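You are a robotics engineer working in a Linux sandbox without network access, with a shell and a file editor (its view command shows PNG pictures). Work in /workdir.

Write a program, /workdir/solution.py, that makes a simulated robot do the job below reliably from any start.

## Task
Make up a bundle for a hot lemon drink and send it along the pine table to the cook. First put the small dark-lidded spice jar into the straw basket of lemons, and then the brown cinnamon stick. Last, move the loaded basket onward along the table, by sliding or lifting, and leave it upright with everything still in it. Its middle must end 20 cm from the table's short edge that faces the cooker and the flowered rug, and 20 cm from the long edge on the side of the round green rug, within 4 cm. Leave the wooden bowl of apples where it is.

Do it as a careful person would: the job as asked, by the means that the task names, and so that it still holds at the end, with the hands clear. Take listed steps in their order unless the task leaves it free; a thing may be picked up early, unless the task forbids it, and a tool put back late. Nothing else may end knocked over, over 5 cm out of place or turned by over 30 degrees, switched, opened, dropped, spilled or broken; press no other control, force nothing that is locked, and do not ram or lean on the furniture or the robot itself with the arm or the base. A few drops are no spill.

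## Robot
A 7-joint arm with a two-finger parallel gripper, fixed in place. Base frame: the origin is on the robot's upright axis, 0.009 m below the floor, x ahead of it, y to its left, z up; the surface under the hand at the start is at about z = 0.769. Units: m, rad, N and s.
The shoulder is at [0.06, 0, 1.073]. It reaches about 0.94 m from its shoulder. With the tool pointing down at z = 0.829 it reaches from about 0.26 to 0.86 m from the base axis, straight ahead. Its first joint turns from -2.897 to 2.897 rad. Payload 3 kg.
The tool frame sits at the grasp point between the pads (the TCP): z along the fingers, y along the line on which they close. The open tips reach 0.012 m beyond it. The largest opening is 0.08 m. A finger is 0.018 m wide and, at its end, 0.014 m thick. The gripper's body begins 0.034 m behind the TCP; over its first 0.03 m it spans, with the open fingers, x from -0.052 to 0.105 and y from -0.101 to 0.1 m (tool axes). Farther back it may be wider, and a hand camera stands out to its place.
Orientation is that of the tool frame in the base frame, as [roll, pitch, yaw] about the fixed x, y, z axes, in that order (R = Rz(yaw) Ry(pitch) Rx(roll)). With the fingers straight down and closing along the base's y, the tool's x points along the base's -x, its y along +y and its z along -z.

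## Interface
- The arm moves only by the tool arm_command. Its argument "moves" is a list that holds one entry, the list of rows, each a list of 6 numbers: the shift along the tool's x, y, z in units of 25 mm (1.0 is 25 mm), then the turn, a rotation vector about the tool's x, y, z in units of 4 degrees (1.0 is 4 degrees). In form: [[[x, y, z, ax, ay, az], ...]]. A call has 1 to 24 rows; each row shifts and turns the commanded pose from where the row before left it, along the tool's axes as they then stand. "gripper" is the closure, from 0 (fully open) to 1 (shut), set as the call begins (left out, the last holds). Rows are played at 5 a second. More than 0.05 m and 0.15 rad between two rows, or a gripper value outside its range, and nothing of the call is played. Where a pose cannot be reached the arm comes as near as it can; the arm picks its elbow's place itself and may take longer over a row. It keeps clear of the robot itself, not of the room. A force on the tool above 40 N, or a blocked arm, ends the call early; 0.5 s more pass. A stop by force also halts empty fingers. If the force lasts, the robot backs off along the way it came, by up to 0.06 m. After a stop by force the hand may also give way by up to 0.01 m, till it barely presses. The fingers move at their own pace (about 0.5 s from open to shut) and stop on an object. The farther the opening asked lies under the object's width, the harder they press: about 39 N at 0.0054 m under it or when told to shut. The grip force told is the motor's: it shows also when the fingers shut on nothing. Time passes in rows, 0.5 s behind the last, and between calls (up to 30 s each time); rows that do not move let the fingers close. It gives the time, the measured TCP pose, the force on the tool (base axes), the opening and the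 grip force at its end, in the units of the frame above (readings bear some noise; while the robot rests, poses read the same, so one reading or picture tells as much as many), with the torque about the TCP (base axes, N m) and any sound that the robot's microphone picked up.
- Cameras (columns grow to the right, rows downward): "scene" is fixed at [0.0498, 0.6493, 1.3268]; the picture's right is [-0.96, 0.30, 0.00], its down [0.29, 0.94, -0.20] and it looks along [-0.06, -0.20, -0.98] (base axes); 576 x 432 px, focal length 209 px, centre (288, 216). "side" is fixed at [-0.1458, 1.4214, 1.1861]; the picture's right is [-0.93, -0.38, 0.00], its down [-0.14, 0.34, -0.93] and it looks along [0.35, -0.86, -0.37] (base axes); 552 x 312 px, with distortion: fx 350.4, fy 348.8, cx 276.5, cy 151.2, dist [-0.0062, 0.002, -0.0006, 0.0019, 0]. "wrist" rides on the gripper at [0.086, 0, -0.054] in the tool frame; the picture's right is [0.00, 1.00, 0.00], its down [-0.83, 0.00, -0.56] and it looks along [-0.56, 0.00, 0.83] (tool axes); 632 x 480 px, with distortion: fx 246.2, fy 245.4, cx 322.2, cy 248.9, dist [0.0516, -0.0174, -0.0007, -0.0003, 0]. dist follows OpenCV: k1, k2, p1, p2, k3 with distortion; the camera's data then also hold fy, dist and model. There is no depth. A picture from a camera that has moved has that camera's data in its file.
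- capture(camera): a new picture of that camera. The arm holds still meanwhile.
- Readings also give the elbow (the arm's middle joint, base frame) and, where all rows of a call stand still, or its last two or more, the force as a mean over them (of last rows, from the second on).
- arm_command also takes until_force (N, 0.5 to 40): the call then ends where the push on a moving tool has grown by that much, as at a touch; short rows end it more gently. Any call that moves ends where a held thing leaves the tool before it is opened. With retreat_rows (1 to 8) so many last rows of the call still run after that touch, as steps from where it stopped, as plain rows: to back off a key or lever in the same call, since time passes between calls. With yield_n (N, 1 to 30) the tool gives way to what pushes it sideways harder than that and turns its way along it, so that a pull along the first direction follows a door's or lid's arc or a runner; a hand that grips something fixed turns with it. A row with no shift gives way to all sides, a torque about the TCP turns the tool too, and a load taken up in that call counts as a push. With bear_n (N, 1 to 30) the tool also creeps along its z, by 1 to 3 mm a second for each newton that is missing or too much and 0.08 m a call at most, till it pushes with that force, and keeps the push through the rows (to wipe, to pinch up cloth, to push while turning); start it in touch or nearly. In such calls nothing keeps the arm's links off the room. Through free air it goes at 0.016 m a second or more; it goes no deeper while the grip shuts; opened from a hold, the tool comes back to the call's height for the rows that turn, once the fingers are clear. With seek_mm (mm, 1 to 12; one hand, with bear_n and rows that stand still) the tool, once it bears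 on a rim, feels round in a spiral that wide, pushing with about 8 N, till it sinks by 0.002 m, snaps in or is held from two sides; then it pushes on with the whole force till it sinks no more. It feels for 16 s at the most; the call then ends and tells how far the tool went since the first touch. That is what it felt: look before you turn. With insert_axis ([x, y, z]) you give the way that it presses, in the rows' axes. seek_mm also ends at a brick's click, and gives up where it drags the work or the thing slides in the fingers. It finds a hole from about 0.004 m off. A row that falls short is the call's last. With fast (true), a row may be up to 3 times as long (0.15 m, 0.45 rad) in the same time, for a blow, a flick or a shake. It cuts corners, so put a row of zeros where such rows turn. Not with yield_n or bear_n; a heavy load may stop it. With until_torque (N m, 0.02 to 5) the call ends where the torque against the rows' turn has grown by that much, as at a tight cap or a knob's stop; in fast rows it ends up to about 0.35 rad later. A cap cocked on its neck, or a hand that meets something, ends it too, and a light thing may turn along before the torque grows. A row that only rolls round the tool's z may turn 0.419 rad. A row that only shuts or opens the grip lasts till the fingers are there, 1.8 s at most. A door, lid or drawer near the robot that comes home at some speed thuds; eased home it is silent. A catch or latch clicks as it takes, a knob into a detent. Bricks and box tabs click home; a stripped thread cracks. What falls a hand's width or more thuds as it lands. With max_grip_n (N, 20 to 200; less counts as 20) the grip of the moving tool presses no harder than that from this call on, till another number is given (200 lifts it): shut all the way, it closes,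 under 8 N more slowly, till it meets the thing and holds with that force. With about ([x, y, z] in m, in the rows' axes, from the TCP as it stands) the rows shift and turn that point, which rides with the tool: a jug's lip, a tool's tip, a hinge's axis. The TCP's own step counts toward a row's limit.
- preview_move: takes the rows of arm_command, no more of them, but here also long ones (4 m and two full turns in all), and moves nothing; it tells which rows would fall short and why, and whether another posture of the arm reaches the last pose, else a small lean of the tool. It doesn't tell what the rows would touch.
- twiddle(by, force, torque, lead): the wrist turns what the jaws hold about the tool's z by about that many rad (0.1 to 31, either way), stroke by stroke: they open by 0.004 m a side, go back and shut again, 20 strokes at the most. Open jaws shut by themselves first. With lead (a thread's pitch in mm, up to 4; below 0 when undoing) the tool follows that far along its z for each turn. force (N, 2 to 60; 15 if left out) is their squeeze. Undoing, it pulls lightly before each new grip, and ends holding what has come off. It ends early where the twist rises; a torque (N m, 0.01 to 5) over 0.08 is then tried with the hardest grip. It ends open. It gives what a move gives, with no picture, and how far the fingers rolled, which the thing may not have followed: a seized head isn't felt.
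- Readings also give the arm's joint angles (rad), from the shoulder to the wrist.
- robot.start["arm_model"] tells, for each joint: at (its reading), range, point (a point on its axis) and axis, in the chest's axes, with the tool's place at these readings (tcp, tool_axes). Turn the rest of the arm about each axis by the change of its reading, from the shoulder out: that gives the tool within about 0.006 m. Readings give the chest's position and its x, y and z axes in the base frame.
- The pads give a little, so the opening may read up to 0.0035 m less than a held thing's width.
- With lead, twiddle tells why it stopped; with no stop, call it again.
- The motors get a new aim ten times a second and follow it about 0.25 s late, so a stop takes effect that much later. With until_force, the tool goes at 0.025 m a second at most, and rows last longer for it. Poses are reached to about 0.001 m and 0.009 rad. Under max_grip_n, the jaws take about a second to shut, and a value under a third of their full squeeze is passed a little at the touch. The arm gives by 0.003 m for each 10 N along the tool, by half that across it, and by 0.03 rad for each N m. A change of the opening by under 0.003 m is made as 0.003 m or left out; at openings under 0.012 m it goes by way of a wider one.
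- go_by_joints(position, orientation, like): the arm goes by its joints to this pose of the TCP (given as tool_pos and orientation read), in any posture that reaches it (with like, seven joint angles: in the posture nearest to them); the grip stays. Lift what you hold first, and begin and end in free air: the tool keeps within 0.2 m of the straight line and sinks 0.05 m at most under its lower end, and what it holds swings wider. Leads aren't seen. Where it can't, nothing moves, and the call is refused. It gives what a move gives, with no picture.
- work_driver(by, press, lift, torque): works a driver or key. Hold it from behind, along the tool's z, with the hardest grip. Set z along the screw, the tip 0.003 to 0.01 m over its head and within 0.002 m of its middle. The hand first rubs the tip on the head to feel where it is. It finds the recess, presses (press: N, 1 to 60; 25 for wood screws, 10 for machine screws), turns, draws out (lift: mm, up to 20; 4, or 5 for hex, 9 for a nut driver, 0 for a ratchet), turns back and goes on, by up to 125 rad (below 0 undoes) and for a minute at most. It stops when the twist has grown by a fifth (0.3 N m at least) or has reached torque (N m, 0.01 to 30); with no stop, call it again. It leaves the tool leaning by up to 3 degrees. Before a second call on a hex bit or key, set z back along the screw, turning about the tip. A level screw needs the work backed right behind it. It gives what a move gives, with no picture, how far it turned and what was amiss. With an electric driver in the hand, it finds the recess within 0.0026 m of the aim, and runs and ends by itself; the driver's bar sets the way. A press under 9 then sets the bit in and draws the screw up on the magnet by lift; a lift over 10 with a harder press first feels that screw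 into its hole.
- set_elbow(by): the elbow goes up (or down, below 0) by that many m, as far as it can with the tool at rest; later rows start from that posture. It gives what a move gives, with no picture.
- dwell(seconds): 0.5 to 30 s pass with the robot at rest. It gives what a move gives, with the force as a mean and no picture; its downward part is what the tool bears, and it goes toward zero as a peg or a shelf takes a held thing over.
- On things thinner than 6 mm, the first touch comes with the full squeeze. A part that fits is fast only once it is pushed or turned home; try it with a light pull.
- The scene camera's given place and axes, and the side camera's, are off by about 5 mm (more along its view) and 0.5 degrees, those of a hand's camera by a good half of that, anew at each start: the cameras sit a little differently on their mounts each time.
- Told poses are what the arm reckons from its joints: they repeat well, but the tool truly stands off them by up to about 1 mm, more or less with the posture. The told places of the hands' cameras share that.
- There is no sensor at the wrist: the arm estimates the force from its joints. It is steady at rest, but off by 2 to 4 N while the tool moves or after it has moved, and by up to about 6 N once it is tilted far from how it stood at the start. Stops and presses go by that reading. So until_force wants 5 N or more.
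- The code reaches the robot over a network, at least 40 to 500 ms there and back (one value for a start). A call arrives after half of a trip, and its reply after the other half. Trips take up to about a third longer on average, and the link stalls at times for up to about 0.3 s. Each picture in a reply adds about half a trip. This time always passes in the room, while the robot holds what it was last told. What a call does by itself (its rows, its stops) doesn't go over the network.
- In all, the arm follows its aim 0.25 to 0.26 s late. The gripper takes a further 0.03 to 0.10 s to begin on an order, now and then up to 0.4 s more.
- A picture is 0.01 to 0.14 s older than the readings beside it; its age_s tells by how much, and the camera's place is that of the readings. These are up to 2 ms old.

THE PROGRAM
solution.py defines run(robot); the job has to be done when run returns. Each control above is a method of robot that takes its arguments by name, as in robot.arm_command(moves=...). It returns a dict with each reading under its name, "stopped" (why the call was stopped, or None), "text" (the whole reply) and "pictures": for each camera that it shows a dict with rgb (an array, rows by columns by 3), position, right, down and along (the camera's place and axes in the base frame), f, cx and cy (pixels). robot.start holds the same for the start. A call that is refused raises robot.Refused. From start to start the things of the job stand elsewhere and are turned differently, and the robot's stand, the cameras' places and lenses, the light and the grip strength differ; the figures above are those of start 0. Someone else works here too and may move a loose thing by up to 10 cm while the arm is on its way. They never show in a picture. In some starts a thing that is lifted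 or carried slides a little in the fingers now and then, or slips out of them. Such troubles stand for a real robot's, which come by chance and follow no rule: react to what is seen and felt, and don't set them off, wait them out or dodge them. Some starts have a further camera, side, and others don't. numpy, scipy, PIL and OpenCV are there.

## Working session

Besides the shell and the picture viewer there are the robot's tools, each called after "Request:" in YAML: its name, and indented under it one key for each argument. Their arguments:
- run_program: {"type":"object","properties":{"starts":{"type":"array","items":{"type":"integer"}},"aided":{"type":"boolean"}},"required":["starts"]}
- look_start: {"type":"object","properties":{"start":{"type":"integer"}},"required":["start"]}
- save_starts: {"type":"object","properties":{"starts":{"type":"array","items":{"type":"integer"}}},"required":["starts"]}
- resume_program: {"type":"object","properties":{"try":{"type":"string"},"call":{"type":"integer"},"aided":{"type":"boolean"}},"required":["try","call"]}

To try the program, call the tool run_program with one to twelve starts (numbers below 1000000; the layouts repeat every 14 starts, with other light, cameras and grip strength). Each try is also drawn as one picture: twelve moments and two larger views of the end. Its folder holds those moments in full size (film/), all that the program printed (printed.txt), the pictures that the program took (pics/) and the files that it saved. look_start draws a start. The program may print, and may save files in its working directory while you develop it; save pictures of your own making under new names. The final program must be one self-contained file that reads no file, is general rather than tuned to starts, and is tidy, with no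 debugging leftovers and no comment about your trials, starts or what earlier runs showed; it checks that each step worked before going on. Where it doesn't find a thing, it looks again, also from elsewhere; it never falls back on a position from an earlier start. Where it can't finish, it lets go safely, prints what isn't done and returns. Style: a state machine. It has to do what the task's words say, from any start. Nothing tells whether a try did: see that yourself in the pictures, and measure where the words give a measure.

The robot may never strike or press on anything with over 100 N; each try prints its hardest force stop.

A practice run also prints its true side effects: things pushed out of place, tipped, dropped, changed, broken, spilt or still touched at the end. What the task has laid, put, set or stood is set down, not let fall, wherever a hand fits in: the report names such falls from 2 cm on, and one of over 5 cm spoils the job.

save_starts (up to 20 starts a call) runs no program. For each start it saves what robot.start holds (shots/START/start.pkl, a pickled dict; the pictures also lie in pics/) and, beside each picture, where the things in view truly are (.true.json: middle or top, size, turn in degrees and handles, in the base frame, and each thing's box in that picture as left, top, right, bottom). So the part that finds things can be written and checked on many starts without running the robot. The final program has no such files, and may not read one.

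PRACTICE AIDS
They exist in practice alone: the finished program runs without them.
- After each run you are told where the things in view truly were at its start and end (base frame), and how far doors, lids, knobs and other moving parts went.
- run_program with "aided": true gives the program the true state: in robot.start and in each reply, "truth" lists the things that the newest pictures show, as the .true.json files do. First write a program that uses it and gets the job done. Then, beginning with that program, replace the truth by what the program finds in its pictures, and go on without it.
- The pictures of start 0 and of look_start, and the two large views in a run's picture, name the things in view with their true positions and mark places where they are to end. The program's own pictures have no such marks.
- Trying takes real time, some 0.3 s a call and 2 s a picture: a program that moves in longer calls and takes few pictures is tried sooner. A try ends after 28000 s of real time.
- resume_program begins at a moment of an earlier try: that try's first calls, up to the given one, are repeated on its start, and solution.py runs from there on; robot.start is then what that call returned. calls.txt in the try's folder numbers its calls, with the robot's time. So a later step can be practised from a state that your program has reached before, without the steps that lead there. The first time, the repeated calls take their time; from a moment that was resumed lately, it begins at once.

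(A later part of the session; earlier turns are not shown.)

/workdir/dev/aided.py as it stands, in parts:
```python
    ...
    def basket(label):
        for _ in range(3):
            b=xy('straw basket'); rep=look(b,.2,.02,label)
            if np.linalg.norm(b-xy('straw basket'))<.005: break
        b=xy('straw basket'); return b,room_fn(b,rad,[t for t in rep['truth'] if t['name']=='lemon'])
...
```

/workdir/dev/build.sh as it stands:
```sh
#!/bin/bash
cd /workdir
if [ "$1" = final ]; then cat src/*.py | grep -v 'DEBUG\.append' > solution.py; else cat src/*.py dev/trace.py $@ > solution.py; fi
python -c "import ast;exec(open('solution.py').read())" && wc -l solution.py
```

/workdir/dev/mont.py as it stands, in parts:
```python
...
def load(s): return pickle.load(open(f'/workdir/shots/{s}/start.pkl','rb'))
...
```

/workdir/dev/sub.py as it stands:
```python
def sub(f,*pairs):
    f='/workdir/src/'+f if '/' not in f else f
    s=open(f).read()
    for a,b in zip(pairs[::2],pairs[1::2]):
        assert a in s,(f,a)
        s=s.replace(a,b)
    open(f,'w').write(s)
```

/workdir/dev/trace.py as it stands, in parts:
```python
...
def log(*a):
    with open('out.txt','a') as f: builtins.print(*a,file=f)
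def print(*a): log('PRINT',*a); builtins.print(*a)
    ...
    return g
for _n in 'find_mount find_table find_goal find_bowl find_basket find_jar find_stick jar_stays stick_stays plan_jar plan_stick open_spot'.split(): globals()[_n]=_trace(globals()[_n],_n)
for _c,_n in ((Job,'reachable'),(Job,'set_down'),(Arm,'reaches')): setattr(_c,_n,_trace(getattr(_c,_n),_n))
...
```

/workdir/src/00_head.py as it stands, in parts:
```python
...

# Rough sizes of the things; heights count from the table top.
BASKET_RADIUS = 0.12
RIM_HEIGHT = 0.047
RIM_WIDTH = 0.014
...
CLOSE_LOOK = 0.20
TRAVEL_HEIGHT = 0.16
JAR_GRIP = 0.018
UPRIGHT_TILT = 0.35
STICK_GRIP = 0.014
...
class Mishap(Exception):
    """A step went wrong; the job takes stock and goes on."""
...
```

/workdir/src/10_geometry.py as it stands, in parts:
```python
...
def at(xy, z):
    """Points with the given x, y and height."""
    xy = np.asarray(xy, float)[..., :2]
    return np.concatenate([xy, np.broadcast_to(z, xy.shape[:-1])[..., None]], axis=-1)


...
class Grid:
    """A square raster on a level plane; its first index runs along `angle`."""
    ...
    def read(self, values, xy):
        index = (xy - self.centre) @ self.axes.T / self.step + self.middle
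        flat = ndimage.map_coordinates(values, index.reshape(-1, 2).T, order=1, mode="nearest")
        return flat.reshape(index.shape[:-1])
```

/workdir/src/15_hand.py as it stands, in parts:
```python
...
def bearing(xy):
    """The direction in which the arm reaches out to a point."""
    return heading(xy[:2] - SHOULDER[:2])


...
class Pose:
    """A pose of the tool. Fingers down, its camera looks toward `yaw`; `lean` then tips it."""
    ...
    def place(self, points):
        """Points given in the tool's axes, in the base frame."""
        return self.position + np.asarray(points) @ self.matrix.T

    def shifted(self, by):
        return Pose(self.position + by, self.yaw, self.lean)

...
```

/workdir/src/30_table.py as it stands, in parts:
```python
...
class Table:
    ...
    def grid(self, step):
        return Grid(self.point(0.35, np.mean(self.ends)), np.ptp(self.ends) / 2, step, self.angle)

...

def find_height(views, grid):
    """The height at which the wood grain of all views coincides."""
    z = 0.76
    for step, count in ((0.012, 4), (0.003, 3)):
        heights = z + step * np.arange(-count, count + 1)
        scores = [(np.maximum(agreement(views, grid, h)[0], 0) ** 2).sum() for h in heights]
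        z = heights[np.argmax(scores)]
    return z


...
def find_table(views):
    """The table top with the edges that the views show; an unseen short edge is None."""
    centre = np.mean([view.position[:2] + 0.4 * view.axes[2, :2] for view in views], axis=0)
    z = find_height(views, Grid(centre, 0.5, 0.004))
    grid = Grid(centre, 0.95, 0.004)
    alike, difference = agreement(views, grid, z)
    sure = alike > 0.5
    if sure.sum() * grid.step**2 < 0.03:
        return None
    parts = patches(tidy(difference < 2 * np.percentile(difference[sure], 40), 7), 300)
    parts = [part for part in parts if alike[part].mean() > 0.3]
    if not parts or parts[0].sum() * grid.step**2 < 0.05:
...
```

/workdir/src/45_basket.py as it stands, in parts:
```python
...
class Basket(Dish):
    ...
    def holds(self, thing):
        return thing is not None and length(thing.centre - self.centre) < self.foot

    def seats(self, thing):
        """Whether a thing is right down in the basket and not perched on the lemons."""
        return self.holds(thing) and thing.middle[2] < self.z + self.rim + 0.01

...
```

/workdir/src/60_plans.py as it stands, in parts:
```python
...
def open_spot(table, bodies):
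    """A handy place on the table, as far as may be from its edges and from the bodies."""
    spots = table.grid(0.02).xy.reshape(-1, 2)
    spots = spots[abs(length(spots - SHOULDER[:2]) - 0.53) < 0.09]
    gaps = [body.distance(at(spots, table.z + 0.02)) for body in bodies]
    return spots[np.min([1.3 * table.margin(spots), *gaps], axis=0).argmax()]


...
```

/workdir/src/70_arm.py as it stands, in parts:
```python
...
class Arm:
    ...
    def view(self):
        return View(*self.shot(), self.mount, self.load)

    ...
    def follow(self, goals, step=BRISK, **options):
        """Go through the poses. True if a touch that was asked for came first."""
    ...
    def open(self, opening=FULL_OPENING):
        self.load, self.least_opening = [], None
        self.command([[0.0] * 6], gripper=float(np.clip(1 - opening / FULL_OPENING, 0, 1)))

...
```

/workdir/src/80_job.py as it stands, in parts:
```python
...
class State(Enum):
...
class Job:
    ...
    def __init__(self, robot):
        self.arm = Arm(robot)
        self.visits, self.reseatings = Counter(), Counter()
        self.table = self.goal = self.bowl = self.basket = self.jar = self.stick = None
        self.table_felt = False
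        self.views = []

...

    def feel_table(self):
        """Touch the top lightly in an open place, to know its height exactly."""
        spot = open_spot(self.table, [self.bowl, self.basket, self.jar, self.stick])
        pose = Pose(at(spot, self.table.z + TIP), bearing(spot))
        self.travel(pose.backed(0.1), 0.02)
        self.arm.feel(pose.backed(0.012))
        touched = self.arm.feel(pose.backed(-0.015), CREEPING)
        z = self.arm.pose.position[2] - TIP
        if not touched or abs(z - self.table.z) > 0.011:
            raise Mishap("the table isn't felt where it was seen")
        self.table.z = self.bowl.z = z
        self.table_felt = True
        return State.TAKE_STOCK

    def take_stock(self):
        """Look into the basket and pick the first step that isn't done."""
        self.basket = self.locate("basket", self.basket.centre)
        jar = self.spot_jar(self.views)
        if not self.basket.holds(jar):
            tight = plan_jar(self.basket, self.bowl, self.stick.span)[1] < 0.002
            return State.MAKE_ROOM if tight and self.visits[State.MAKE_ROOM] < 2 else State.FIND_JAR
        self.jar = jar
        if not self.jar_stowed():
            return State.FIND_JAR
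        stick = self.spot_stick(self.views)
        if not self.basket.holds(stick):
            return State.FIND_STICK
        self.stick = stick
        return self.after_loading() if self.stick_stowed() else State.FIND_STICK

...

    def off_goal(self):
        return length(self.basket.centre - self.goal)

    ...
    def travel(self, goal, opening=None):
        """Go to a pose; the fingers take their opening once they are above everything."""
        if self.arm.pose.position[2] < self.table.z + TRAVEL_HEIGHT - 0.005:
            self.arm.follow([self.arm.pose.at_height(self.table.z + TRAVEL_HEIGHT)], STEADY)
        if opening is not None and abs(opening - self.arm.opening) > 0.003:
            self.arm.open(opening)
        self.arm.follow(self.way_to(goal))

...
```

```bash
cd /workdir && python - <<'E'
import sys; sys.path.insert(0,'dev')
from sub import sub
sub('80_job.py','''    def off_goal(self):''','''    def jar_stowed(self):
        """In the basket, and standing on its floor unless the hand has tried that in vain."""
        standing = self.basket.seats(self.jar) and self.jar.tilt < UPRIGHT_TILT
        return standing or (self.basket.holds(self.jar) and self.reseatings["jar"] > 1)

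    def stick_stowed(self):
        return self.basket.seats(self.stick) or (self.basket.holds(self.stick)
                                                 and self.reseatings["stick"] > 1)

    def off_goal(self):''')
E
cat > dev/lint.py <<'E'
import ast,builtins,re,glob
src=''.join(open(f).read() for f in sorted(glob.glob('/workdir/src/*.py'))); t=ast.parse(src)
defined=set(dir(builtins))|{'DEBUG'}; attrs=set(); used=set(); uattr=set()
for n in ast.walk(t):
    if isinstance(n,(ast.FunctionDef,ast.ClassDef)): defined.add(n.name); attrs.add(n.name)
    elif isinstance(n,ast.arg): defined.add(n.arg)
    elif isinstance(n,ast.alias): defined.add(n.asname or n.name)
    elif isinstance(n,ast.ExceptHandler) and n.name: defined.add(n.name)
    elif isinstance(n,ast.Name):
        if isinstance(n.ctx,ast.Store): defined.add(n.id); attrs.add(n.id)
        else: used.add(n.id)
    elif isinstance(n,ast.Attribute):
        if isinstance(n.ctx,ast.Store): attrs.add(n.attr)
        else: uattr.add(n.attr)
print('undefined',used-defined,{a for a in re.findall(r'\b(?:self|arm|State|basket|table|jar|stick|pose|view)\.(\w+)',src) if a not in attrs})
states={s.lower() for s in re.findall(r'(\w+) = auto',src)}
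print('unused',defined-set(dir(builtins))-used-uattr-states-{'_','__init__'})
E
echo 'python dev/lint.py' >> dev/build.sh; dev/build.sh; grep -n "find_table\|find_mount" runs/009_start0/out.txt | cut -c1-220; sed -n '/FEEL_TABLE/,/STATE SURVEY/p' runs/009_start0/out.txt | cut -c1-200 | head -24; for s in 0 1 3 4 5 6 7 8 9 10 11 12; do echo $s $(grep -o "Table(z=np.float64([0-9.]\{5\}" runs/009_start$s/out.txt | cut -c20-) $(python -c "
import json
print([t['top'][2] for e in json.load(open('runs/009_start$s/log.json')) for t in e['truth'] if 'top' in t][0])"); done
```

```text
1615 solution.py
undefined set() set()
unused set()
9:    find_mount Mount(offset=array([ 0.0002, -0.0003, -0.0007]), gain=array([0.9037, 1.0184, 1.1176], dtype=float32))  0.1s
10:    find_table Table(z=np.float64(0.769), angle=np.float64(0.7893262783712665), near=np.float64(0.34896663627567237), ends=[None, np.float64(0.7681622361395682)])  0.6s
23:    find_table Table(z=np.float64(0.766), angle=np.float64(0.7854113208439539), near=np.float64(0.3478970042186215), ends=[np.float64(-0.4326715764340819), np.float64(0.7733860290124239)])  1.6s
47:    find_mount Mount(offset=array([ 0.0005,  0.0003, -0.0008]), gain=array([0.8521, 0.9702, 1.0749], dtype=float32))  0.1s
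48:    find_table Table(z=np.float64(0.769), angle=np.float64(0.7861467957124848), near=np.float64(0.34817246952866276), ends=[np.float64(-0.428980750056523), None])  0.6s
61:    find_table Table(z=np.float64(0.766), angle=np.float64(0.7869507896092127), near=np.float64(0.34763061098602477), ends=[np.float64(-0.43281108102697347), np.float64(0.7731898518687615)])  1.6s
STATE FEEL_TABLE 25.9
    open_spot [0.5569 0.1755]  0.0s
      #20 1 {'gripper': 0.75} Pose([-0.0026  0.5645  1.2506] y114 tw-28 l0) F [0.2, -0.1, 0.4] q [ 0.6  1.6 -0.   1.5] o 0.0202 0.1  
      #21 21  Pose([0.5575 0.1781 0.8753] y20 tw-45 l0) F [0.9, 0.8, -0.4] q [-0.   2.3  0.   0.6] o 0.0202 0.1  
      #22 18 {'until_force': 7} Pose([0.5565 0.1767 0.791 ] y20 tw-45 l0) F [1.0, 0.0, 0.6] q [-0.1  2.3  0.1  0.4] o 0.0202 0.1  
      #23 14 {'until_force': 7} Pose([0.5562 0.1757 0.7816] y20 tw-45 l0) F [0.9, 0.3, 0.5] q [-0.1  2.3  0.1  0.4] o 0.0202 0.0 stopped in row 8: the force on the tool changed by as much as was asked
      #24 1  Pose([0.556  0.1758 0.7857] y20 tw-45 l0) F [0.6, 0.6, 0.7] q [-0.1  2.3  0.1  0.4] o 0.0202 0.0  
      #25 12 {'until_force': 7} Pose([0.5567 0.1757 0.7819] y20 tw-45 l0) F [0.9, 0.9, -1.1] q [-0.1  2.3  0.1  0.4] o 0.0202 0.1 stopped in row 5: the force on the tool passed its limit at 40 N (the 
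PRINT FEEL_TABLE: stopped in row 5: the force on the tool passed its limit at 40 N (the readings are from after the stop); the commanded pose is now the measured one.
STATE SURVEY 44.5
STATE FEEL_TABLE 71.4
    open_spot [0.5565 0.1761]  0.0s
      #45 1 {'gripper': 0.75} Pose([-0.0002  0.5647  1.2497] y113 tw-28 l0) F [0.4, 1.0, 0.2] q [ 1.2  1.6 -0.1  1.5] o 0.0196 0.1  
      #46 21  Pose([0.5577 0.1769 0.8797] y20 tw-45 l0) F [0.7, 0.0, -0.3] q [ 0.4  2.3 -0.2  0.6] o 0.0196 0.1  
      #47 18 {'until_force': 7} Pose([0.5557 0.1768 0.7899] y19 tw-45 l0) F [1.2, -0.3, -0.9] q [ 0.3  2.3 -0.4  0.4] o 0.0196 0.1  
      #48 14 {'until_force': 7} Pose([0.5562 0.1755 0.7816] y19 tw-45 l0) F [0.1, 0.3, -0.1] q [ 0.3  2.3 -0.4  0.4] o 0.0196 0.0 stopped in row 7: the force on the tool changed by as much as was aske
      #49 1  Pose([0.5557 0.1757 0.7855] y19 tw-45 l0) F [0.3, -0.2, -1.2] q [ 0.3  2.3 -0.4  0.4] o 0.0196 0.0  
      #50 12 {'until_force': 7} Pose([0.5561 0.1759 0.7816] y19 tw-45 l0) F [0.3, 0.4, -0.6] q [ 0.3  2.3 -0.4  0.4] o 0.0196 0.2 stopped in row 5: the force on the tool changed by as much as was aske
STATE TAKE_STOCK 90.3
      #51 6  Pose([0.5569 0.1761 0.9291] y19 tw-45 l1) F [1.0, 0.3, -1.7] q [ 0.4  2.3 -0.1  0.7] o 0.0196 0.0  
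      #52 1 {'gripper': 0.0} Pose([0.5568 0.1771 0.9292] y19 tw-45 l1) F [0.3, -0.3, -1.3] q [ 0.4  2.3 -0.1  0.7] o 0.0799 0.0  
      #53 9  Pose([0.5693 0.5146 0.9709] y48 tw-42 l0) F [-0.2, -0.7, -0.4] q [ 0.6  1.4 -0.4  1.2] o 0.0799 0.0  
      #54 PIC 18 [('clov', [0.349, 0.284, 0.812], 106.0, 0), ('stra', [0.554, 0.555, 0.796], 45.0, 0), ('cinn', [0.038, 0.572, 0.775], -116.0, 0)]
      #55 2  Pose([0.5174 0.5629 0.9696] y48 tw-48 l0) F [0.8, 0.4, 0.0] q [ 0.6  1.4 -0.4  1.1] o 0.0799 0.0  
0 0.769 0.766 0.769 0.766 0.769
1 0.739 0.751 0.755
3 0.757 0.754 0.756
4 0.748 0.754 0.756
5 0.748 0.751 0.752
6 0.769 0.766 0.768
7 0.766 0.754 0.756
8 0.757 0.76
9 0.769 0.766 0.766
10 0.763 0.763 0.766
11 0.76
12 0.757 0.763 0.766
```

```bash
cd /workdir && python - <<'E'
import sys; sys.path.insert(0,'dev')
from sub import sub
sub('30_table.py','''def find_height(views, grid):
    """The height at which the wood grain of all views coincides."""
    z = 0.76
    for step, count in ((0.012, 4), (0.003, 3)):
        heights = z + step * np.arange(-count, count + 1)
''','''def find_height(views, grid, z):
    """The height near z at which the wood grain of all views coincides."""
    for step in (3 * grid.step, 0.5 * grid.step):
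        heights = z + step * np.arange(-4, 5)
''','Grid(centre, 0.5, 0.004))','Grid(centre, 0.5, 0.004), ROUGH_TABLE_Z)')
sub('00_head.py','BASKET_RADIUS = 0.12\n','ROUGH_TABLE_Z = 0.765\nBASKET_RADIUS = 0.12\n','heights count from the table top.\nROUGH','their heights count from the table top.\nROUGH')
s=open('src/80_job.py').read()
a=s.index('    def feel_table'); b=s.index('    def take_stock')
s=s[:a]+'''    def gauge_table(self):
        """Measure the top's height exactly, from close views of an open place."""
        spot = open_spot(self.table, [self.bowl, self.basket, self.jar, self.stick])
        pose = Pose(at(spot, self.table.z + GAUGE_LOOK), bearing(spot))
        self.travel(pose)
        views = []
        for shift in (-0.04, 0, 0.04):
            self.arm.follow([pose.shifted(at(shift * self.table.across, 0))])
            views.append(self.arm.view())
        z = find_height(views, Grid(spot, 0.05, 0.001), self.table.z)
        if abs(z - self.table.z) > 0.011:
            raise Mishap("the table's height is in doubt")
        self.table.z = self.bowl.z = z
        self.surveyed = True
        return State.TAKE_STOCK

'''+s[b:]
s=s.replace('FEEL_TABLE','GAUGE_TABLE').replace('table_felt','surveyed')
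open('src/80_job.py','w').write(s)
sub('00_head.py','TRAVEL_HEIGHT = 0.16\n','TRAVEL_HEIGHT = 0.16\nGAUGE_LOOK = 0.11\n')
sub('dev/trace.py','find_mount find_table','find_mount find_height find_table')
E
dev/build.sh
```

```text
1618 solution.py
undefined set() set()
unused set()
```

Request:
run_program:
  starts: [0,8,6,7]
  aided: true

```text
start 0: the program ran to its end; ended at 569 s after 359 calls; force stops 0; side effects: none; picture: runs/010_start0/film.png
truly, at the start (base frame, m): cloves jar middle [0.349, 0.284, 0.812], turned 106.0 degrees; straw basket middle [0.554, 0.555, 0.796], turned 45.0 degrees; cinnamon quill middle [0.038, 0.572, 0.775], turned -116.0 degrees; pine table top [0.25, 0.489, 0.769], turned 45.0 degrees; red apple middle [0.29, 0.714, 0.836], turned -175.0 degrees; red apple middle [0.376, 0.683, 0.838], turned -45.0 degrees; teak fruit bowl middle [0.341, 0.718, 0.813], turned 45.0 degrees
truly, at the end (base frame, m): cloves jar middle [-0.019, 0.801, 0.817], turned 91.0 degrees; straw basket middle [0.0, 0.793, 0.796], turned 15.0 degrees; cinnamon quill middle [-0.003, 0.735, 0.78], turned 177.0 degrees; pine table top [0.25, 0.489, 0.769], turned 45.0 degrees; lemon middle [-0.046, 0.736, 0.801], turned -85.0 degrees; lemon middle [-0.077, 0.789, 0.801], turned -128.0 degrees; lemon middle [-0.047, 0.846, 0.802], turned 171.0 degrees; lemon middle [0.056, 0.759, 0.803], turned 23.0 degrees; lemon middle [0.024, 0.838, 0.801], turned 108.0 degrees; red apple middle [0.29, 0.714, 0.836], turned -175.0 degrees; teak fruit bowl middle [0.341, 0.718, 0.813], turned 45.0 degrees; red apple middle [0.362, 0.763, 0.836], turned 65.0 degrees
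STOW_STICK: the thing slipped out of the fingers.
STOW_STICK: the thing slipped out of the fingers.
The jar and the stick are in the basket, which stands 1.6 cm from the cook's place.

start 8: the program ran to its end; ended at 253 s after 193 calls; force stops 0; side effects: none; picture: runs/010_start8/film.png
truly, at the start (base frame, m): cloves jar middle [0.351, -0.285, 0.802], turned -174.0 degrees; straw basket middle [0.462, -0.58, 0.784], turned -45.0 degrees; cinnamon quill middle [0.206, -0.243, 0.766], turned -36.0 degrees; pine table top [0.397, -0.276, 0.76], turned -45.0 degrees
truly, at the end (base frame, m): cloves jar middle [0.464, -0.588, 0.807], turned 175.0 degrees; straw basket middle [0.463, -0.58, 0.784], turned -45.0 degrees; cinnamon quill middle [0.206, -0.243, 0.766], turned -36.0 degrees; pine table top [0.397, -0.276, 0.76], turned -45.0 degrees; lemon middle [0.506, -0.534, 0.79], turned 103.0 degrees; lemon middle [0.453, -0.512, 0.789], turned 135.0 degrees; lemon middle [0.519, -0.606, 0.79], turned 30.0 degrees; lemon middle [0.401, -0.592, 0.79], turned -114.0 degrees; lemon middle [0.454, -0.643, 0.792], turned -42.0 degrees; red apple middle [0.591, -0.402, 0.828], turned -135.0 degrees; red apple middle [0.671, -0.388, 0.826], turned -25.0 degrees; teak fruit bowl middle [0.626, -0.367, 0.804], turned -45.0 degrees; red apple middle [0.622, -0.317, 0.826], turned 95.0 degrees
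TAKE_STICK: the hand can't get at the thing.
TAKE_STICK: the hand can't get at the thing.
TAKE_STICK: the hand can't get at the thing.
TAKE_STICK: the hand can't get at the thing.
TAKE_STICK: the hand can't get at the thing.
TAKE_STICK: the hand can't get at the thing.
TAKE_STICK: the hand can't get at the thing.
TAKE_STICK: the hand can't get at the thing.
TAKE_STICK: the hand can't get at the thing.
TAKE_STICK: the hand can't get at the thing.
TAKE_STICK: the hand can't get at the thing.
TAKE_STICK: the hand can't get at the thing.
Stopped, as FIND_STICK was tried too often. Not done: putting the stick into the basket; moving the basket to the cook.

start 6: the program ran to its end; ended at 269 s after 184 calls; force stops 0; side effects: none; picture: runs/010_start6/film.png
truly, at the start (base frame, m): cloves jar middle [0.45, -0.196, 0.811], turned 50.0 degrees; straw basket middle [0.727, -0.003, 0.794], turned -1.0 degrees; cinnamon quill middle [0.461, 0.016, 0.775], turned 130.0 degrees; pine table top [0.467, 0.167, 0.768], turned -1.0 degrees; lemon middle [0.691, -0.056, 0.8], turned -70.0 degrees; lemon middle [0.665, 0.016, 0.799], turned -142.0 degrees; lemon middle [0.767, -0.055, 0.801], turned 2.0 degrees; lemon middle [0.725, 0.061, 0.8], turned 146.0 degrees; lemon middle [0.788, 0.018, 0.799], turned 74.0 degrees
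truly, at the end (base frame, m): cloves jar middle [0.498, 0.534, 0.816], turned 36.0 degrees; straw basket middle [0.491, 0.551, 0.794], turned -25.0 degrees; cinnamon quill middle [0.441, 0.556, 0.779], turned 49.0 degrees; pine table top [0.467, 0.167, 0.768], turned -1.0 degrees; lemon middle [0.472, 0.613, 0.799], turned 147.0 degrees; lemon middle [0.437, 0.512, 0.8], turned -91.0 degrees; lemon middle [0.539, 0.594, 0.8], turned 104.0 degrees; lemon middle [0.513, 0.483, 0.801], turned -15.0 degrees; lemon middle [0.564, 0.53, 0.799], turned 60.0 degrees; red apple middle [0.656, 0.296, 0.835], turned 139.0 degrees; teak fruit bowl middle [0.695, 0.263, 0.813], turned -1.0 degrees; red apple middle [0.742, 0.28, 0.835], turned 19.0 degrees
The jar and the stick are in the basket, which stands 2.4 cm from the cook's place.

start 7: the program ran to its end; ended at 185 s after 127 calls; force stops 0; side effects: none; picture: runs/010_start7/film.png
truly, at the start (base frame, m): cloves jar middle [0.549, 0.289, 0.799], turned -146.0 degrees; straw basket middle [0.57, 0.535, 0.783], turned 45.0 degrees; cinnamon quill middle [0.163, 0.583, 0.762], turned 120.0 degrees; pine table top [0.266, 0.47, 0.756], turned 45.0 degrees; red apple middle [0.308, 0.695, 0.823], turned -175.0 degrees
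truly, at the end (base frame, m): cloves jar middle [0.016, 0.771, 0.804], turned -130.0 degrees; straw basket middle [0.009, 0.769, 0.783], turned 45.0 degrees; cinnamon quill middle [-0.03, 0.73, 0.767], turned 157.0 degrees; pine table top [0.266, 0.47, 0.756], turned 45.0 degrees; lemon middle [-0.065, 0.759, 0.788], turned -128.0 degrees; lemon middle [-0.042, 0.818, 0.789], turned -167.0 degrees; lemon middle [0.025, 0.704, 0.789], turned -16.0 degrees; lemon middle [0.075, 0.761, 0.791], turned 48.0 degrees; lemon middle [0.035, 0.831, 0.788], turned 120.0 degrees; red apple middle [0.308, 0.695, 0.823], turned -175.0 degrees; teak fruit bowl middle [0.358, 0.699, 0.8], turned 45.0 degrees; red apple middle [0.38, 0.744, 0.823], turned 65.0 degrees
The jar and the stick are in the basket, which stands 0.4 cm from the cook's place.
```

```bash
cd /workdir && cat > dev/sum.py <<'E'
import sys,glob,json,re,numpy as np
for d in sorted(sum([glob.glob('/workdir/runs/%s_*'%a) for a in sys.argv[1:]],[]),key=lambda r:(r.split('/')[-1][:3],int(r.split('start')[1]))):
    o=open(d+'/out.txt').read(); L=json.load(open(d+'/log.json'))
    ab={'SURVEY':'S','GAUGE_TABLE':'G','TAKE_STOCK':'.','MAKE_ROOM':'R','FIND_JAR':'j','STAND_JAR_UP':'U','TAKE_JAR':'J','STOW_JAR':'>','FIND_STICK':'k','TAKE_STICK':'K','STOW_STICK':'>','SLIDE_BASKET':'B','RECOVER':'!'}
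    s=d.split('/')[-1]+' '+''.join(ab.get(x,'('+x+')') for x in re.findall(r'STATE (\w+)',o))
    T={}
    for e in L:
        for t in e['truth']: T.setdefault(t['name'][:4],[]).append(t)
    if T:
        t=T['pine'][0]; a=np.radians(t['yaw']); u=np.array([np.cos(a),np.sin(a)]); v=np.array([-u[1],u[0]]); g=np.array(t['top'][:2])+.029*u+.409*v
        f=lambda x:'(%d,%d)'%(round(x@u*1e3),round(x@v*1e3))
        h=re.findall(r'find_height ([\d.]+)',o); gs=re.findall(r'find_goal \[\s*([-\d.]+)\s+([-\d.]+)',o)
        if h: s+=' dz %s'%[round((float(x)-t['top'][2])*1e3,1) for x in h[-2:]]
        if gs: s+=' goal'+f(np.array(gs[-1],float)-g)
        s+=' basket'+f(np.array(T['stra'][-1]['centre'][:2])-g)+' turn %d'%(T['stra'][-1]['yaw']-T['stra'][0]['yaw'])
        if 'teak' in T: s+=' bowl'+f(np.array(T['teak'][-1]['centre'][:2])-T['teak'][0]['centre'][:2])
        for n in('clov','cinn'): s+=' %s foot %d t%s'%(n,round((T[n][-1]['foot_top_z'][0]-t['top'][2])*1e3),T[n][-1]['tilt'])
    print(s,'down',re.findall(r'set_down ([-\d.e]+)',o))
E
python dev/sum.py 010; sed -n '/STATE SLIDE/,$p' runs/010_start6/out.txt | grep -v "find_jar\|find_stick" | sed "s/('clov[^)]*), //; s/, ('cinn[^)]*)//" | cut -c1-170 | head -70
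```

```text
010_start0 SG.R.R.jJ>.kK>!.kKkKkKkKkKkKkKkK>!.kK>.B.B.B.B. dz [-2.0, -1.0] goal(-4,-5) basket(9,-17) turn -30 bowl(0,0) clov foot 5 t0 cinn foot 5 t90 down ['0.0001', '-0.001543', '0.0001572', '0.0002572', '0.0001572', '0.0004572', '0.0001572', '-0.0004428', '0.0059']
010_start6 SG.R.R.jJ>.kK>.B.B.B.B. dz [-3.0, -1.5] goal(-6,-3) basket(-12,-25) turn -24 bowl(0,0) clov foot 5 t0 cinn foot 5 t0 down ['-0.0004', '0.0029']
010_start7 SG.R.R.jJ>.kK>.B. dz [-1.0, -1.0] goal(-1,-12) basket(1,-16) turn 0 bowl(0,0) clov foot 5 t0 cinn foot 5 t0 down ['-0.0004', '0.006']
010_start8 SG.R.R.jJ>.kK!.kK!.kK!.kK!.kK!.kK!.kK!.kK!.kK!.kK!.kK!.kK!.k dz [-1.0, -2.5] goal(-6,-7) basket(233,-577) turn 0 bowl(0,0) clov foot 4 t0 cinn foot 0 t0 down ['-0.0006']
STATE SLIDE_BASKET 146.6
      #107 6  Pose([0.6837 0.1928 1.1263] y23 tw-39 l1) F [-0.5, -0.4, -0.6] q [ 0.3  1.5 -0.1  1.3] o 0.0799 0.1  
      #108 PIC 33 [('stra', [0.727, -0.005, 0.794], 0.0, 0)]
      #109 4  Pose([0.6353 0.311  1.1271] y23 tw-51 l0) F [0.8, 0.2, -0.8] q [ 0.3  1.5 -0.1  1.3] o 0.0799 0.1  
      #110 PIC 34 [('stra', [0.727, -0.005, 0.794], 0.0, 0)]
    find_bowl Dish([0.6919 0.2622] r0.140) [0.5951] 0.1s
    reaches True  0.0s
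      #112 1 {'gripper': 0.65} Pose([0.6354 0.3109 1.1272] y23 tw-51 l0) F [0.2, 0.3, -0.9] q [ 0.3  1.5 -0.1  1.3] o 0.0279 0.0  
      #113 15  Pose([ 0.7436 -0.1379  0.8673] y8 tw-26 l18) F [0.7, -0.1, -0.8] q [0.1 1.5 0.3 1.1] o 0.0279 0.1  
      #114 PIC 35 [('stra', [0.727, -0.005, 0.794], 0.0, 0)]
    find_basket Dish([ 0.7262 -0.0046] r0.120) [0.4371] 0.2s
      #115 12 {'until_force': 7} Pose([ 0.7397 -0.1191  0.8106] y8 tw-28 l18) F [-0.4, -0.6, -0.4] q [0.1 1.5 0.3 0.9] o 0.0279 0.0  
      #116 2 {'gripper': 1.0, 'max_grip_n': 200} Pose([ 0.74   -0.1194  0.8114] y7 tw-28 l17) F [2.4, -1.6, 0.8] q [0.1 1.5 0.3 0.9] o 0.0087 29.0  
      #117 24  Pose([ 0.4834 -0.0099  0.8131] y8 tw-36 l17) F [0.8, 0.0, -5.4] q [0.3 2.6 0.5 0.5] o 0.0088 29.0  
      #118 24  Pose([0.4557 0.2711 0.8208] y8 tw-72 l19) F [-0.4, -0.3, -5.6] q [0.5 2.5 0.6 0.3] o 0.0086 29.4  
      #119 11  Pose([0.491  0.3886 0.8162] y8 tw-79 l19) F [-0.4, -0.9, 0.0] q [0.3 2.2 0.4 0.3] o 0.0083 28.9  
      #120 1 {'gripper': 0.65} Pose([0.4912 0.3884 0.8164] y7 tw-80 l19) F [-0.5, -0.3, 0.0] q [0.3 2.2 0.4 0.3] o 0.0282 0.0  
      #121 5  Pose([0.4944 0.3678 0.8807] y7 tw-78 l18) F [0.0, 0.5, -0.7] q [0.3 2.2 0.4 0.5] o 0.0282 0.1  
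STATE TAKE_STOCK 179.9
      #122 2  Pose([0.494  0.3669 0.9259] y7 tw-78 l18) F [-0.1, -0.5, 0.9] q [0.3 2.2 0.4 0.6] o 0.0282 0.1  
      #123 1 {'gripper': 0.0} Pose([0.4944 0.368  0.9266] y7 tw-78 l18) F [-0.6, -0.7, 0.2] q [0.3 2.2 0.4 0.6] o 0.0798 0.0  
      #124 9  Pose([0.4911 0.4616 0.9671] y50 tw-42 l0) F [0.1, -0.4, -0.7] q [ 0.3  1.9 -0.1  0.9] o 0.0798 0.1  
      #125 PIC 36 [('stra', [0.465, 0.497, 0.794], 8.0, 0)]
      #126 2  Pose([0.436  0.5081 0.9661] y50 tw-49 l0) F [0.0, -0.5, -0.4] q [ 0.3  1.9 -0.2  0.9] o 0.0798 0.0  
      #127 PIC 37 [('stra', [0.465, 0.497, 0.794], 8.0, 0)]
    find_basket Dish([0.464  0.4981] r0.119) [0.8733] 0.2s
STATE SLIDE_BASKET 186.0
      #128 11  Pose([0.6845 0.1895 1.1255] y23 tw-39 l0) F [0.1, 1.0, 0.8] q [ 0.1  1.5 -0.   1.3] o 0.0798 0.0  
      #129 PIC 38 [('stra', [0.465, 0.497, 0.794], 8.0, 0)]
      #130 4  Pose([0.6337 0.3079 1.1261] y22 tw-51 l0) F [0.8, -0.4, 0.3] q [ 0.1  1.5 -0.1  1.3] o 0.0798 0.1  
      #131 PIC 39 [('stra', [0.465, 0.497, 0.794], 8.0, 0)]
    find_bowl Dish([0.6927 0.2622] r0.139) [0.6104] 0.1s
    reaches True  0.0s
      #133 1 {'gripper': 0.65} Pose([0.6337 0.308  1.1259] y22 tw-51 l0) F [0.4, -0.4, -0.5] q [ 0.1  1.5 -0.   1.3] o 0.0282 0.1  
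      #134 16  Pose([0.3374 0.4642 0.8674] y105 tw1 l18) F [0.8, -0.1, 0.7] q [ 0.3  2.3 -0.8  0.4] o 0.0282 0.2  
      #135 PIC 40 [('stra', [0.465, 0.497, 0.794], 8.0, 0)]
    find_basket Dish([0.4624 0.4996] r0.119) [0.4302] 0.2s
      #136 12 {'until_force': 7} Pose([0.3553 0.4695 0.811 ] y105 tw2 l18) F [0.2, -0.2, 1.1] q [ 0.2  2.2 -1.   0.3] o 0.0282 0.1  
      #137 2 {'gripper': 1.0, 'max_grip_n': 200} Pose([0.355  0.4693 0.8112] y105 tw2 l17) F [1.3, 1.1, 3.2] q [ 0.2  2.2 -1.   0.3] o 0.0086 28.4  
      #138 7  Pose([0.3883 0.5431 0.8114] y105 tw1 l18) F [0.6, 0.2, -3.2] q [ 0.3  2.  -0.9  0.5] o 0.0088 28.8  
      #139 1 {'gripper': 0.65} Pose([0.3881 0.5434 0.8116] y105 tw1 l18) F [-0.1, -0.7, 1.3] q [ 0.3  2.  -0.9  0.5] o 0.0276 0.1  
      #140 6  Pose([0.3663 0.5373 0.8796] y105 tw-0 l19) F [0.9, 1.2, 0.2] q [ 0.4  2.1 -0.8  0.5] o 0.0276 0.1  
STATE TAKE_STOCK 208.1
      #141 2  Pose([0.3663 0.537  0.9259] y105 tw-0 l19) F [1.2, 0.3, 1.6] q [ 0.4  2.1 -0.7  0.6] o 0.0276 0.1  
      #142 1 {'gripper': 0.0} Pose([0.3658 0.5371 0.9264] y105 tw-0 l19) F [1.0, 0.1, 1.4] q [ 0.4  2.1 -0.7  0.6] o 0.08 0.1  
      #143 10  Pose([0.514  0.5348 0.9669] y52 tw-42 l0) F [0.0, 0.2, -0.2] q [ 0.4  1.5 -0.2  1.1] o 0.08 0.1  
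      #144 PIC 41 [('stra', [0.5, 0.551, 0.794], -3.0, 0)]
      #145 2  Pose([0.4572 0.5776 0.9669] y53 tw-48 l0) F [0.8, -0.1, 0.4] q [ 0.4  1.5 -0.2  1.1] o 0.08 0.1  
      #146 PIC 42 [('stra', [0.5, 0.551, 0.794], -3.0, 0)]
    find_basket Dish([0.4972 0.5497] r0.118) [0.9103] 0.2s
STATE SLIDE_BASKET 214.6
      #147 12  Pose([0.6854 0.1896 1.1235] y23 tw-39 l1) F [0.1, -0.9, -0.6] q [ 0.1  1.5 -0.   1.3] o 0.08 0.2  
      #148 PIC 43 [('stra', [0.5, 0.551, 0.794], -3.0, 0)]
      #149 4  Pose([0.6353 0.307  1.1257] y22 tw-51 l0) F [0.9, -0.5, -0.9] q [ 0.2  1.5 -0.1  1.3] o 0.08 0.0  
      #150 PIC 44 [('stra', [0.5, 0.551, 0.794], -3.0, 0)]
    find_bowl Dish([0.6919 0.2622] r0.139) [0.6194] 0.1s
    reaches True  0.0s
      #152 1 {'gripper': 0.65} Pose([0.6343 0.3085 1.1258] y22 tw-51 l0) F [1.4, -0.7, -0.6] q [ 0.2  1.5 -0.1  1.3] o 0.0278 0.0  
      #153 14  Pose([0.3683 0.5483 0.8657] y90 tw-16 l18) F [0.4, 0.3, 1.2] q [ 0.4  2.  -0.8  0.7] o 0.0278 0.0  
      #154 PIC 45 [('stra', [0.5, 0.551, 0.794], -3.0, 0)]
    find_basket Dish([0.498  0.5511] r0.119) [0.4463] 0.2s
      #155 12 {'until_force': 7} Pose([0.385  0.5495 0.8109] y90 tw-15 l18) F [1.1, -0.3, 0.7] q [ 0.3  1.9 -0.8  0.6] o 0.0278 0.0  
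      #156 2 {'gripper': 1.0, 'max_grip_n': 200} Pose([0.3847 0.5494 0.8106] y90 tw-15 l17) F [0.3, 0.2, 1.5] q [ 0.3  1.9 -0.8  0.6] o 0.0099 28.7  
      #157 2  Pose([0.3848 0.5713 0.8105] y90 tw-15 l18) F [1.4, -1.0, -3.0] q [ 0.3  1.8 -0.8  0.6] o 0.01 28.5  
      #158 1 {'gripper': 0.65} Pose([0.3847 0.571  0.8109] y90 tw-15 l18) F [0.6, 0.6, 0.4] q [ 0.3  1.8 -0.8  0.6] o 0.0278 0.1  
      #159 5  Pose([0.362  0.572  0.8785] y90 tw-17 l19) F [1.4, 0.7, -0.3] q [ 0.4  1.9 -0.8  0.7] o 0.0278 0.1  
STATE TAKE_STOCK 236.6
      #160 2  Pose([0.3622 0.5712 0.9266] y90 tw-17 l19) F [1.3, 0.2, 0.0] q [ 0.4  1.9 -0.7  0.8] o 0.0278 0.1  
      #161 1 {'gripper': 0.0} Pose([0.3623 0.5712 0.9268] y90 tw-17 l19) F [1.2, 0.1, -0.2] q [ 0.4  1.9 -0.7  0.8] o 0.0793 0.2  
      #162 8  Pose([0.5117 0.5342 0.9668] y53 tw-42 l0) F [-0.1, -0.3, -0.1] q [ 0.4  1.5 -0.2  1.1] o 0.0793 0.2  
```

View /workdir/runs/010_start6/film.png

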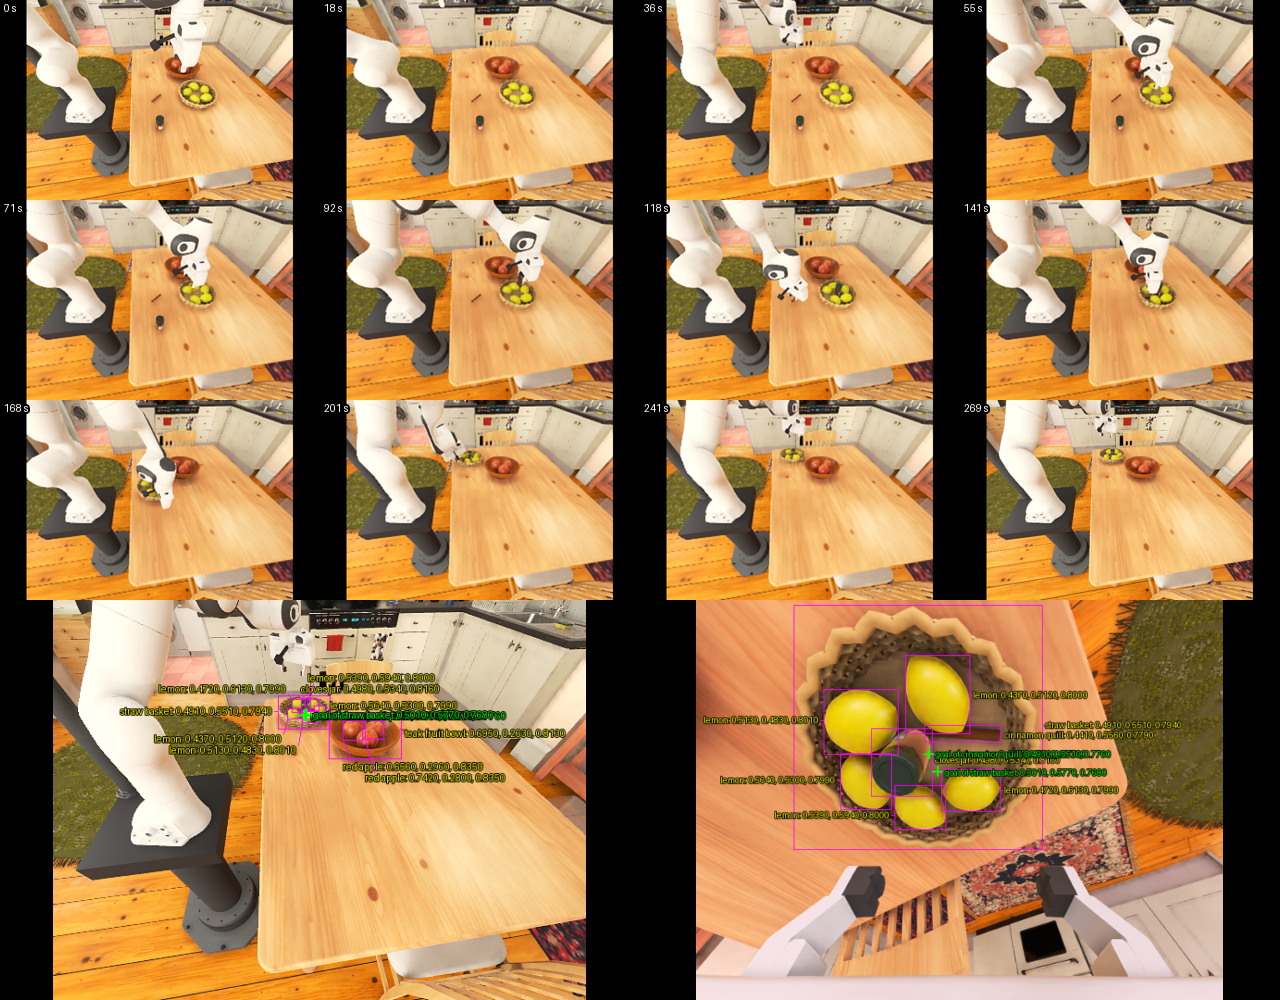

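```bash
cd /workdir && cat > dev/legs.py <<'E'
import sys,glob,re,numpy as np
for d in sorted(sum([glob.glob('/workdir/runs/%s_*'%a) for a in sys.argv[1:]],[])):
    o=open(d+'/out.txt').read()
    for part in o.split('STATE SLIDE_BASKET')[1:]:
        if "'max_grip_n': 200" not in part: continue
        a,b=part.split("'max_grip_n': 200",1)
        B=lambda s:[(np.array(x[:2],float),float(x[2])) for x in re.findall(r"'stra', \[([-\d.]+), ([-\d.]+), [\d.]+\], ([-\d.]+)",s)]
        P=lambda s:[np.array(x,float) for x in re.findall(r"Pose\(\[\s*([-\d.]+)\s+([-\d.]+)\s+([-\d.]+)",s)]
        ps=P(b.split("'gripper'")[0]); b0,y0=B(a)[-1]; b1,y1=B(b)[0]; w=ps[0][:2]-b0; w/=np.linalg.norm(w); t=np.array([-w[1],w[0]]); m=(ps[-1]-ps[0])[:2]; e=b1-b0-m
        print(d[-11:],'grip at %4d (basket frame)'%((np.degrees(np.arctan2(w[1],w[0]))-y0)%360),'move r %4d t %4d'%(m@w*1e3,m@t*1e3),'err r %3d t %3d'%(e@w*1e3,e@t*1e3),'turn',y1-y0,'dz',[round((p[2]-ps[0][2])*1e3) for p in ps[1:]])
E
python dev/legs.py 006 010;  sed -n '/STATE FIND_STICK/,/STATE SLIDE/p' runs/010_start0/out.txt | grep  "STATE\|find_stick\|PIC\|PRINT\|reachable\|stays" | sed "s/('clov[^)]*), //; s/('stra[^)]*), //" | cut -c1-150 | awk '!(/PIC/ && p==$4$5$6$7){print} /PIC/{p=$4$5$6$7}' | head -64
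```

```text
STATE FIND_STICK 117.6
      #82 PIC 26 [('cinn', [0.038, 0.572, 0.775], -116.0, 0)]
    find_stick Rod([0.0381 0.5712 0.774 ] h153 t90 L0.079) [[0.3754, 0], [0.3565, 0]] 0.4s
STATE TAKE_STICK 123.1
    reachable [Pose([0.0612 0.5596 0.782 ] y153 tw19 l0), 0.036]  0.0s
    stick_stays True [[0.3792 0.4265 0.4735 0.393  0.3996 0.5147 0.5932 0.6469 0.6646]] 0.0s
    stick_stays True [[   nan    nan    nan    nan    nan    nan 0.4793 0.552  0.6913]] 0.0s
STATE STOW_STICK 133.0
PRINT STOW_STICK: the thing slipped out of the fingers.
STATE RECOVER 139.1
STATE TAKE_STOCK 140.6
      #97 PIC 30 [('cinn', [0.254, 0.527, 0.775], -38.0, 90)]
    find_stick None [[0.08931, 0.1729], [0.08404, 0.1726]] 0.5s
STATE FIND_STICK 146.9
    find_stick Rod([0.2554 0.5236 0.774 ] h146 t90 L0.079) [[0.4295, 0], [0.4447, 0]] 0.6s
    find_stick Rod([0.2527 0.5253 0.774 ] h146 t90 L0.079) [[0.4869, 0.1791], [0.4471, 0.1302]] 0.6s
STATE TAKE_STICK 157.1
    reachable [None, None]  0.0s
    reachable [Pose([0.2517 0.5231 0.7938] y67 tw-47 l11), 0]  0.0s
STATE FIND_STICK 176.6
      #120 PIC 36 [('cinn', [0.252, 0.519, 0.775], 56.0, 180)]
    find_stick Rod([0.2517 0.5181 0.774 ] h146 t90 L0.080) [[0.4197, 0.1864], [0.4222, 0.1929]] 0.5s
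    find_stick Rod([0.2516 0.5179 0.774 ] h146 t90 L0.079) [[0.4373, 0.1747], [0.4116, 0.1392]] 0.5s
STATE TAKE_STICK 185.7
    reachable [None, None]  0.0s
    reachable [Pose([0.2512 0.5154 0.7938] y82 tw-32 l11), 0]  0.0s
STATE FIND_STICK 205.4
      #139 PIC 40 [('cinn', [0.252, 0.52, 0.775], 56.0, 180)]
    find_stick Rod([0.2511 0.5186 0.774 ] h146 t90 L0.079) [[0.4403, 0.2004], [0.4371, 0.1799]] 0.6s
    find_stick Rod([0.2511 0.5188 0.774 ] h146 t90 L0.079) [[0.4356, 0.1943], [0.4212, 0.1391]] 0.6s
STATE TAKE_STICK 215.3
    reachable [None, None]  0.0s
    reachable [Pose([0.2508 0.5164 0.7938] y82 tw-32 l11), 0]  0.0s
STATE FIND_STICK 235.2
      #158 PIC 44 [('cinn', [0.252, 0.521, 0.775], 56.0, 180)]
    find_stick Rod([0.2521 0.5195 0.774 ] h146 t90 L0.079) [[0.4372, 0.1942], [0.4184, 0.1884]] 0.4s
    find_stick Rod([0.2517 0.5196 0.774 ] h146 t90 L0.079) [[0.4422, 0.1994], [0.4098, 0.148]] 0.7s
STATE TAKE_STICK 244.7
    reachable [None, None]  0.0s
    reachable [Pose([0.2514 0.5172 0.7938] y82 tw-32 l11), 0]  0.0s
STATE FIND_STICK 264.8
      #177 PIC 48 [('cinn', [0.253, 0.516, 0.775], 56.0, 133)]
    find_stick Rod([0.2521 0.515  0.774 ] h146 t90 L0.079) [[0.4331, 0.1863], [0.427, 0.179]] 0.6s
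    find_stick Rod([0.2519 0.5146 0.774 ] h146 t90 L0.079) [[0.472, 0.2001], [0.4497, 0.1476]] 0.6s
STATE TAKE_STICK 274.8
    reachable [None, None]  0.0s
    reachable [Pose([0.2519 0.5122 0.7938] y90 tw-24 l11), 0]  0.0s
STATE FIND_STICK 295.0
    find_stick Rod([0.2525 0.5156 0.774 ] h146 t90 L0.079) [[0.4349, 0.206], [0.4221, 0.1869]] 0.5s
    find_stick Rod([0.2524 0.5146 0.774 ] h146 t90 L0.079) [[0.4744, 0.1776], [0.429, 0.1378]] 0.7s
STATE TAKE_STICK 304.9
    reachable [None, None]  0.0s
    reachable [Pose([0.2524 0.5121 0.7938] y90 tw-24 l11), 0]  0.0s
STATE FIND_STICK 325.2
      #215 PIC 56 [('cinn', [0.254, 0.516, 0.775], 56.0, 133)]
    find_stick Rod([0.2536 0.5148 0.774 ] h146 t90 L0.079) [[0.4362, 0.1807], [0.4233, 0.1879]] 0.6s
    find_stick Rod([0.2537 0.515  0.774 ] h146 t90 L0.079) [[0.4659, 0.2009], [0.4488, 0.1533]] 0.6s
STATE TAKE_STICK 335.3
    reachable [None, None]  0.0s
    reachable [Pose([0.2533 0.5126 0.7938] y82 tw-32 l11), 0]  0.0s
STATE FIND_STICK 355.6
      #234 PIC 60 [('cinn', [0.254, 0.512, 0.775], -29.0, 90)]
    find_stick Rod([0.2533 0.5102 0.774 ] h146 t90 L0.079) [[0.4335, 0.1952], [0.4427, 0.1847]] 0.6s
    find_stick Rod([0.2529 0.51   0.774 ] h147 t90 L0.079) [[0.488, 0.1882], [0.4593, 0.147]] 0.5sTraceback (most recent call last):
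  File "/workdir/dev/legs.py", line 9, in <module>
    ps=P(b.split("'gripper'")[0]); b0,y0=B(a)[-1]; b1,y1=B(b)[0]; w=ps[0][:2]-b0; w/=np.linalg.norm(w); t=np.array([-w[1],w[0]]); m=(ps[-1]-ps[0])[:2]; e=b1-b0-m
                                                         ~~~~^^^
IndexError: list index out of range
```

```bash
cd /workdir && sed -i 's/        ps=P(b.split/        if not B(b): continue\n        ps=P(b.split/' dev/legs.py && python dev/legs.py 006 010; grep -m1 find_stick runs/010_start8/out.txt;  sed -n '/STATE FIND_STICK/,/STATE RECOVER/p' runs/010_start8/out.txt | sed "s/('clov[^)]*), //; s/('stra[^)]*), //" | cut -c1-190 | head -20
```

```text
/006_start2 grip at  191 (basket frame) move r  120 t -605 err r   4 t  11 turn -6.0 dz [0, 0, 0]
/006_start8 grip at  187 (basket frame) move r  180 t -343 err r   0 t  20 turn -12.0 dz [0, 0, 0]
/006_start8 grip at  193 (basket frame) move r   -1 t -277 err r   3 t  11 turn -7.0 dz [1]
/010_start0 grip at  262 (basket frame) move r -539 t -307 err r   6 t  17 turn -8.0 dz [1, 10, 4]
/010_start0 grip at  262 (basket frame) move r    0 t  -18 err r   3 t  13 turn -7.0 dz [0]
/010_start0 grip at  262 (basket frame) move r   -2 t  -14 err r   3 t  14 turn -8.0 dz [0]
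/010_start0 grip at  262 (basket frame) move r   -1 t  -13 err r   4 t  15 turn -7.0 dz [0]
/010_start6 grip at  276 (basket frame) move r -532 t -190 err r   4 t -13 turn 8.0 dz [2, 9, 5]
/010_start6 grip at  186 (basket frame) move r  -50 t  -63 err r   3 t  19 turn -11.0 dz [0]
/010_start6 grip at  183 (basket frame) move r    0 t  -21 err r   4 t  21 turn -11.0 dz [0]
/010_start6 grip at  186 (basket frame) move r    2 t  -20 err r   2 t  21 turn -11.0 dz [0]
/010_start7 grip at  270 (basket frame) move r -571 t -232 err r   8 t   1 turn 0.0 dz [1, 12, 1]
    find_stick Rod([ 0.363  -0.5192  0.765 ] h53 t90 L0.095) [[0.2498, 0.1145], [0.2804, 0.1674], [0.245, 0.1261], [0.1978, 0.1962]] 0.9s
STATE FIND_STICK 120.8
      #81 4  Pose([ 0.3212 -0.5198  0.9574] y-60 tw-41 l0) F [0.1, 2.2, 3.1] q [-0.3  2.1  0.1  0.8] o 0.0802 0.1  
      #82 PIC 26 [('cinn', [0.206, -0.243, 0.766], -36.0, 0)]
      #83 2  Pose([ 0.3843 -0.4846  0.9569] y-60 tw-49 l0) F [-0.1, 0.5, 3.0] q [-0.3  2.1  0.1  0.8] o 0.0802 0.0  
      #84 PIC 27 [('cinn', [0.206, -0.243, 0.766], -36.0, 0)]
    find_stick Rod([ 0.3638 -0.5236  0.7635] h57 t90 L0.085) [[0.2948, 0.1717], [0.2723, 0.1728]] 0.5s
STATE TAKE_STICK 125.2
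    reachable [None, None]  0.0s
    reachable [None, None]  0.0s
PRINT TAKE_STICK: the hand can't get at the thing.
STATE RECOVER 125.2
STATE FIND_STICK 130.9
      #90 4  Pose([ 0.3232 -0.5238  0.9566] y-60 tw-41 l0) F [0.2, 0.0, 3.4] q [-0.4  2.1  0.1  0.8] o 0.0802 0.0  
      #91 PIC 30 [('cinn', [0.206, -0.243, 0.766], -36.0, 0)]
      #92 2  Pose([ 0.3847 -0.4888  0.9574] y-60 tw-48 l0) F [-0.7, 2.4, 3.3] q [-0.3  2.   0.1  0.8] o 0.0802 0.0  
      #93 PIC 31 [('cinn', [0.206, -0.243, 0.766], -36.0, 0)]
    find_stick Rod([ 0.416  -0.4756  0.7635] h30 t90 L0.069) [[0.3013, 0.1801], [0.2827, 0.1798]] 0.5s
      #94 1  Pose([ 0.3754 -0.4812  0.9576] y-53 tw-42 l0) F [-1.1, 1.0, 5.6] q [-0.3  2.1  0.1  0.8] o 0.0802 0.1  
      #95 PIC 32 [('cinn', [0.206, -0.243, 0.766], -36.0, 0)]
      #96 2  Pose([ 0.4329 -0.4381  0.9574] y-53 tw-49 l0) F [-1.5, 0.5, 3.1] q [-0.3  2.1  0.1  0.8] o 0.0802 0.1  
```

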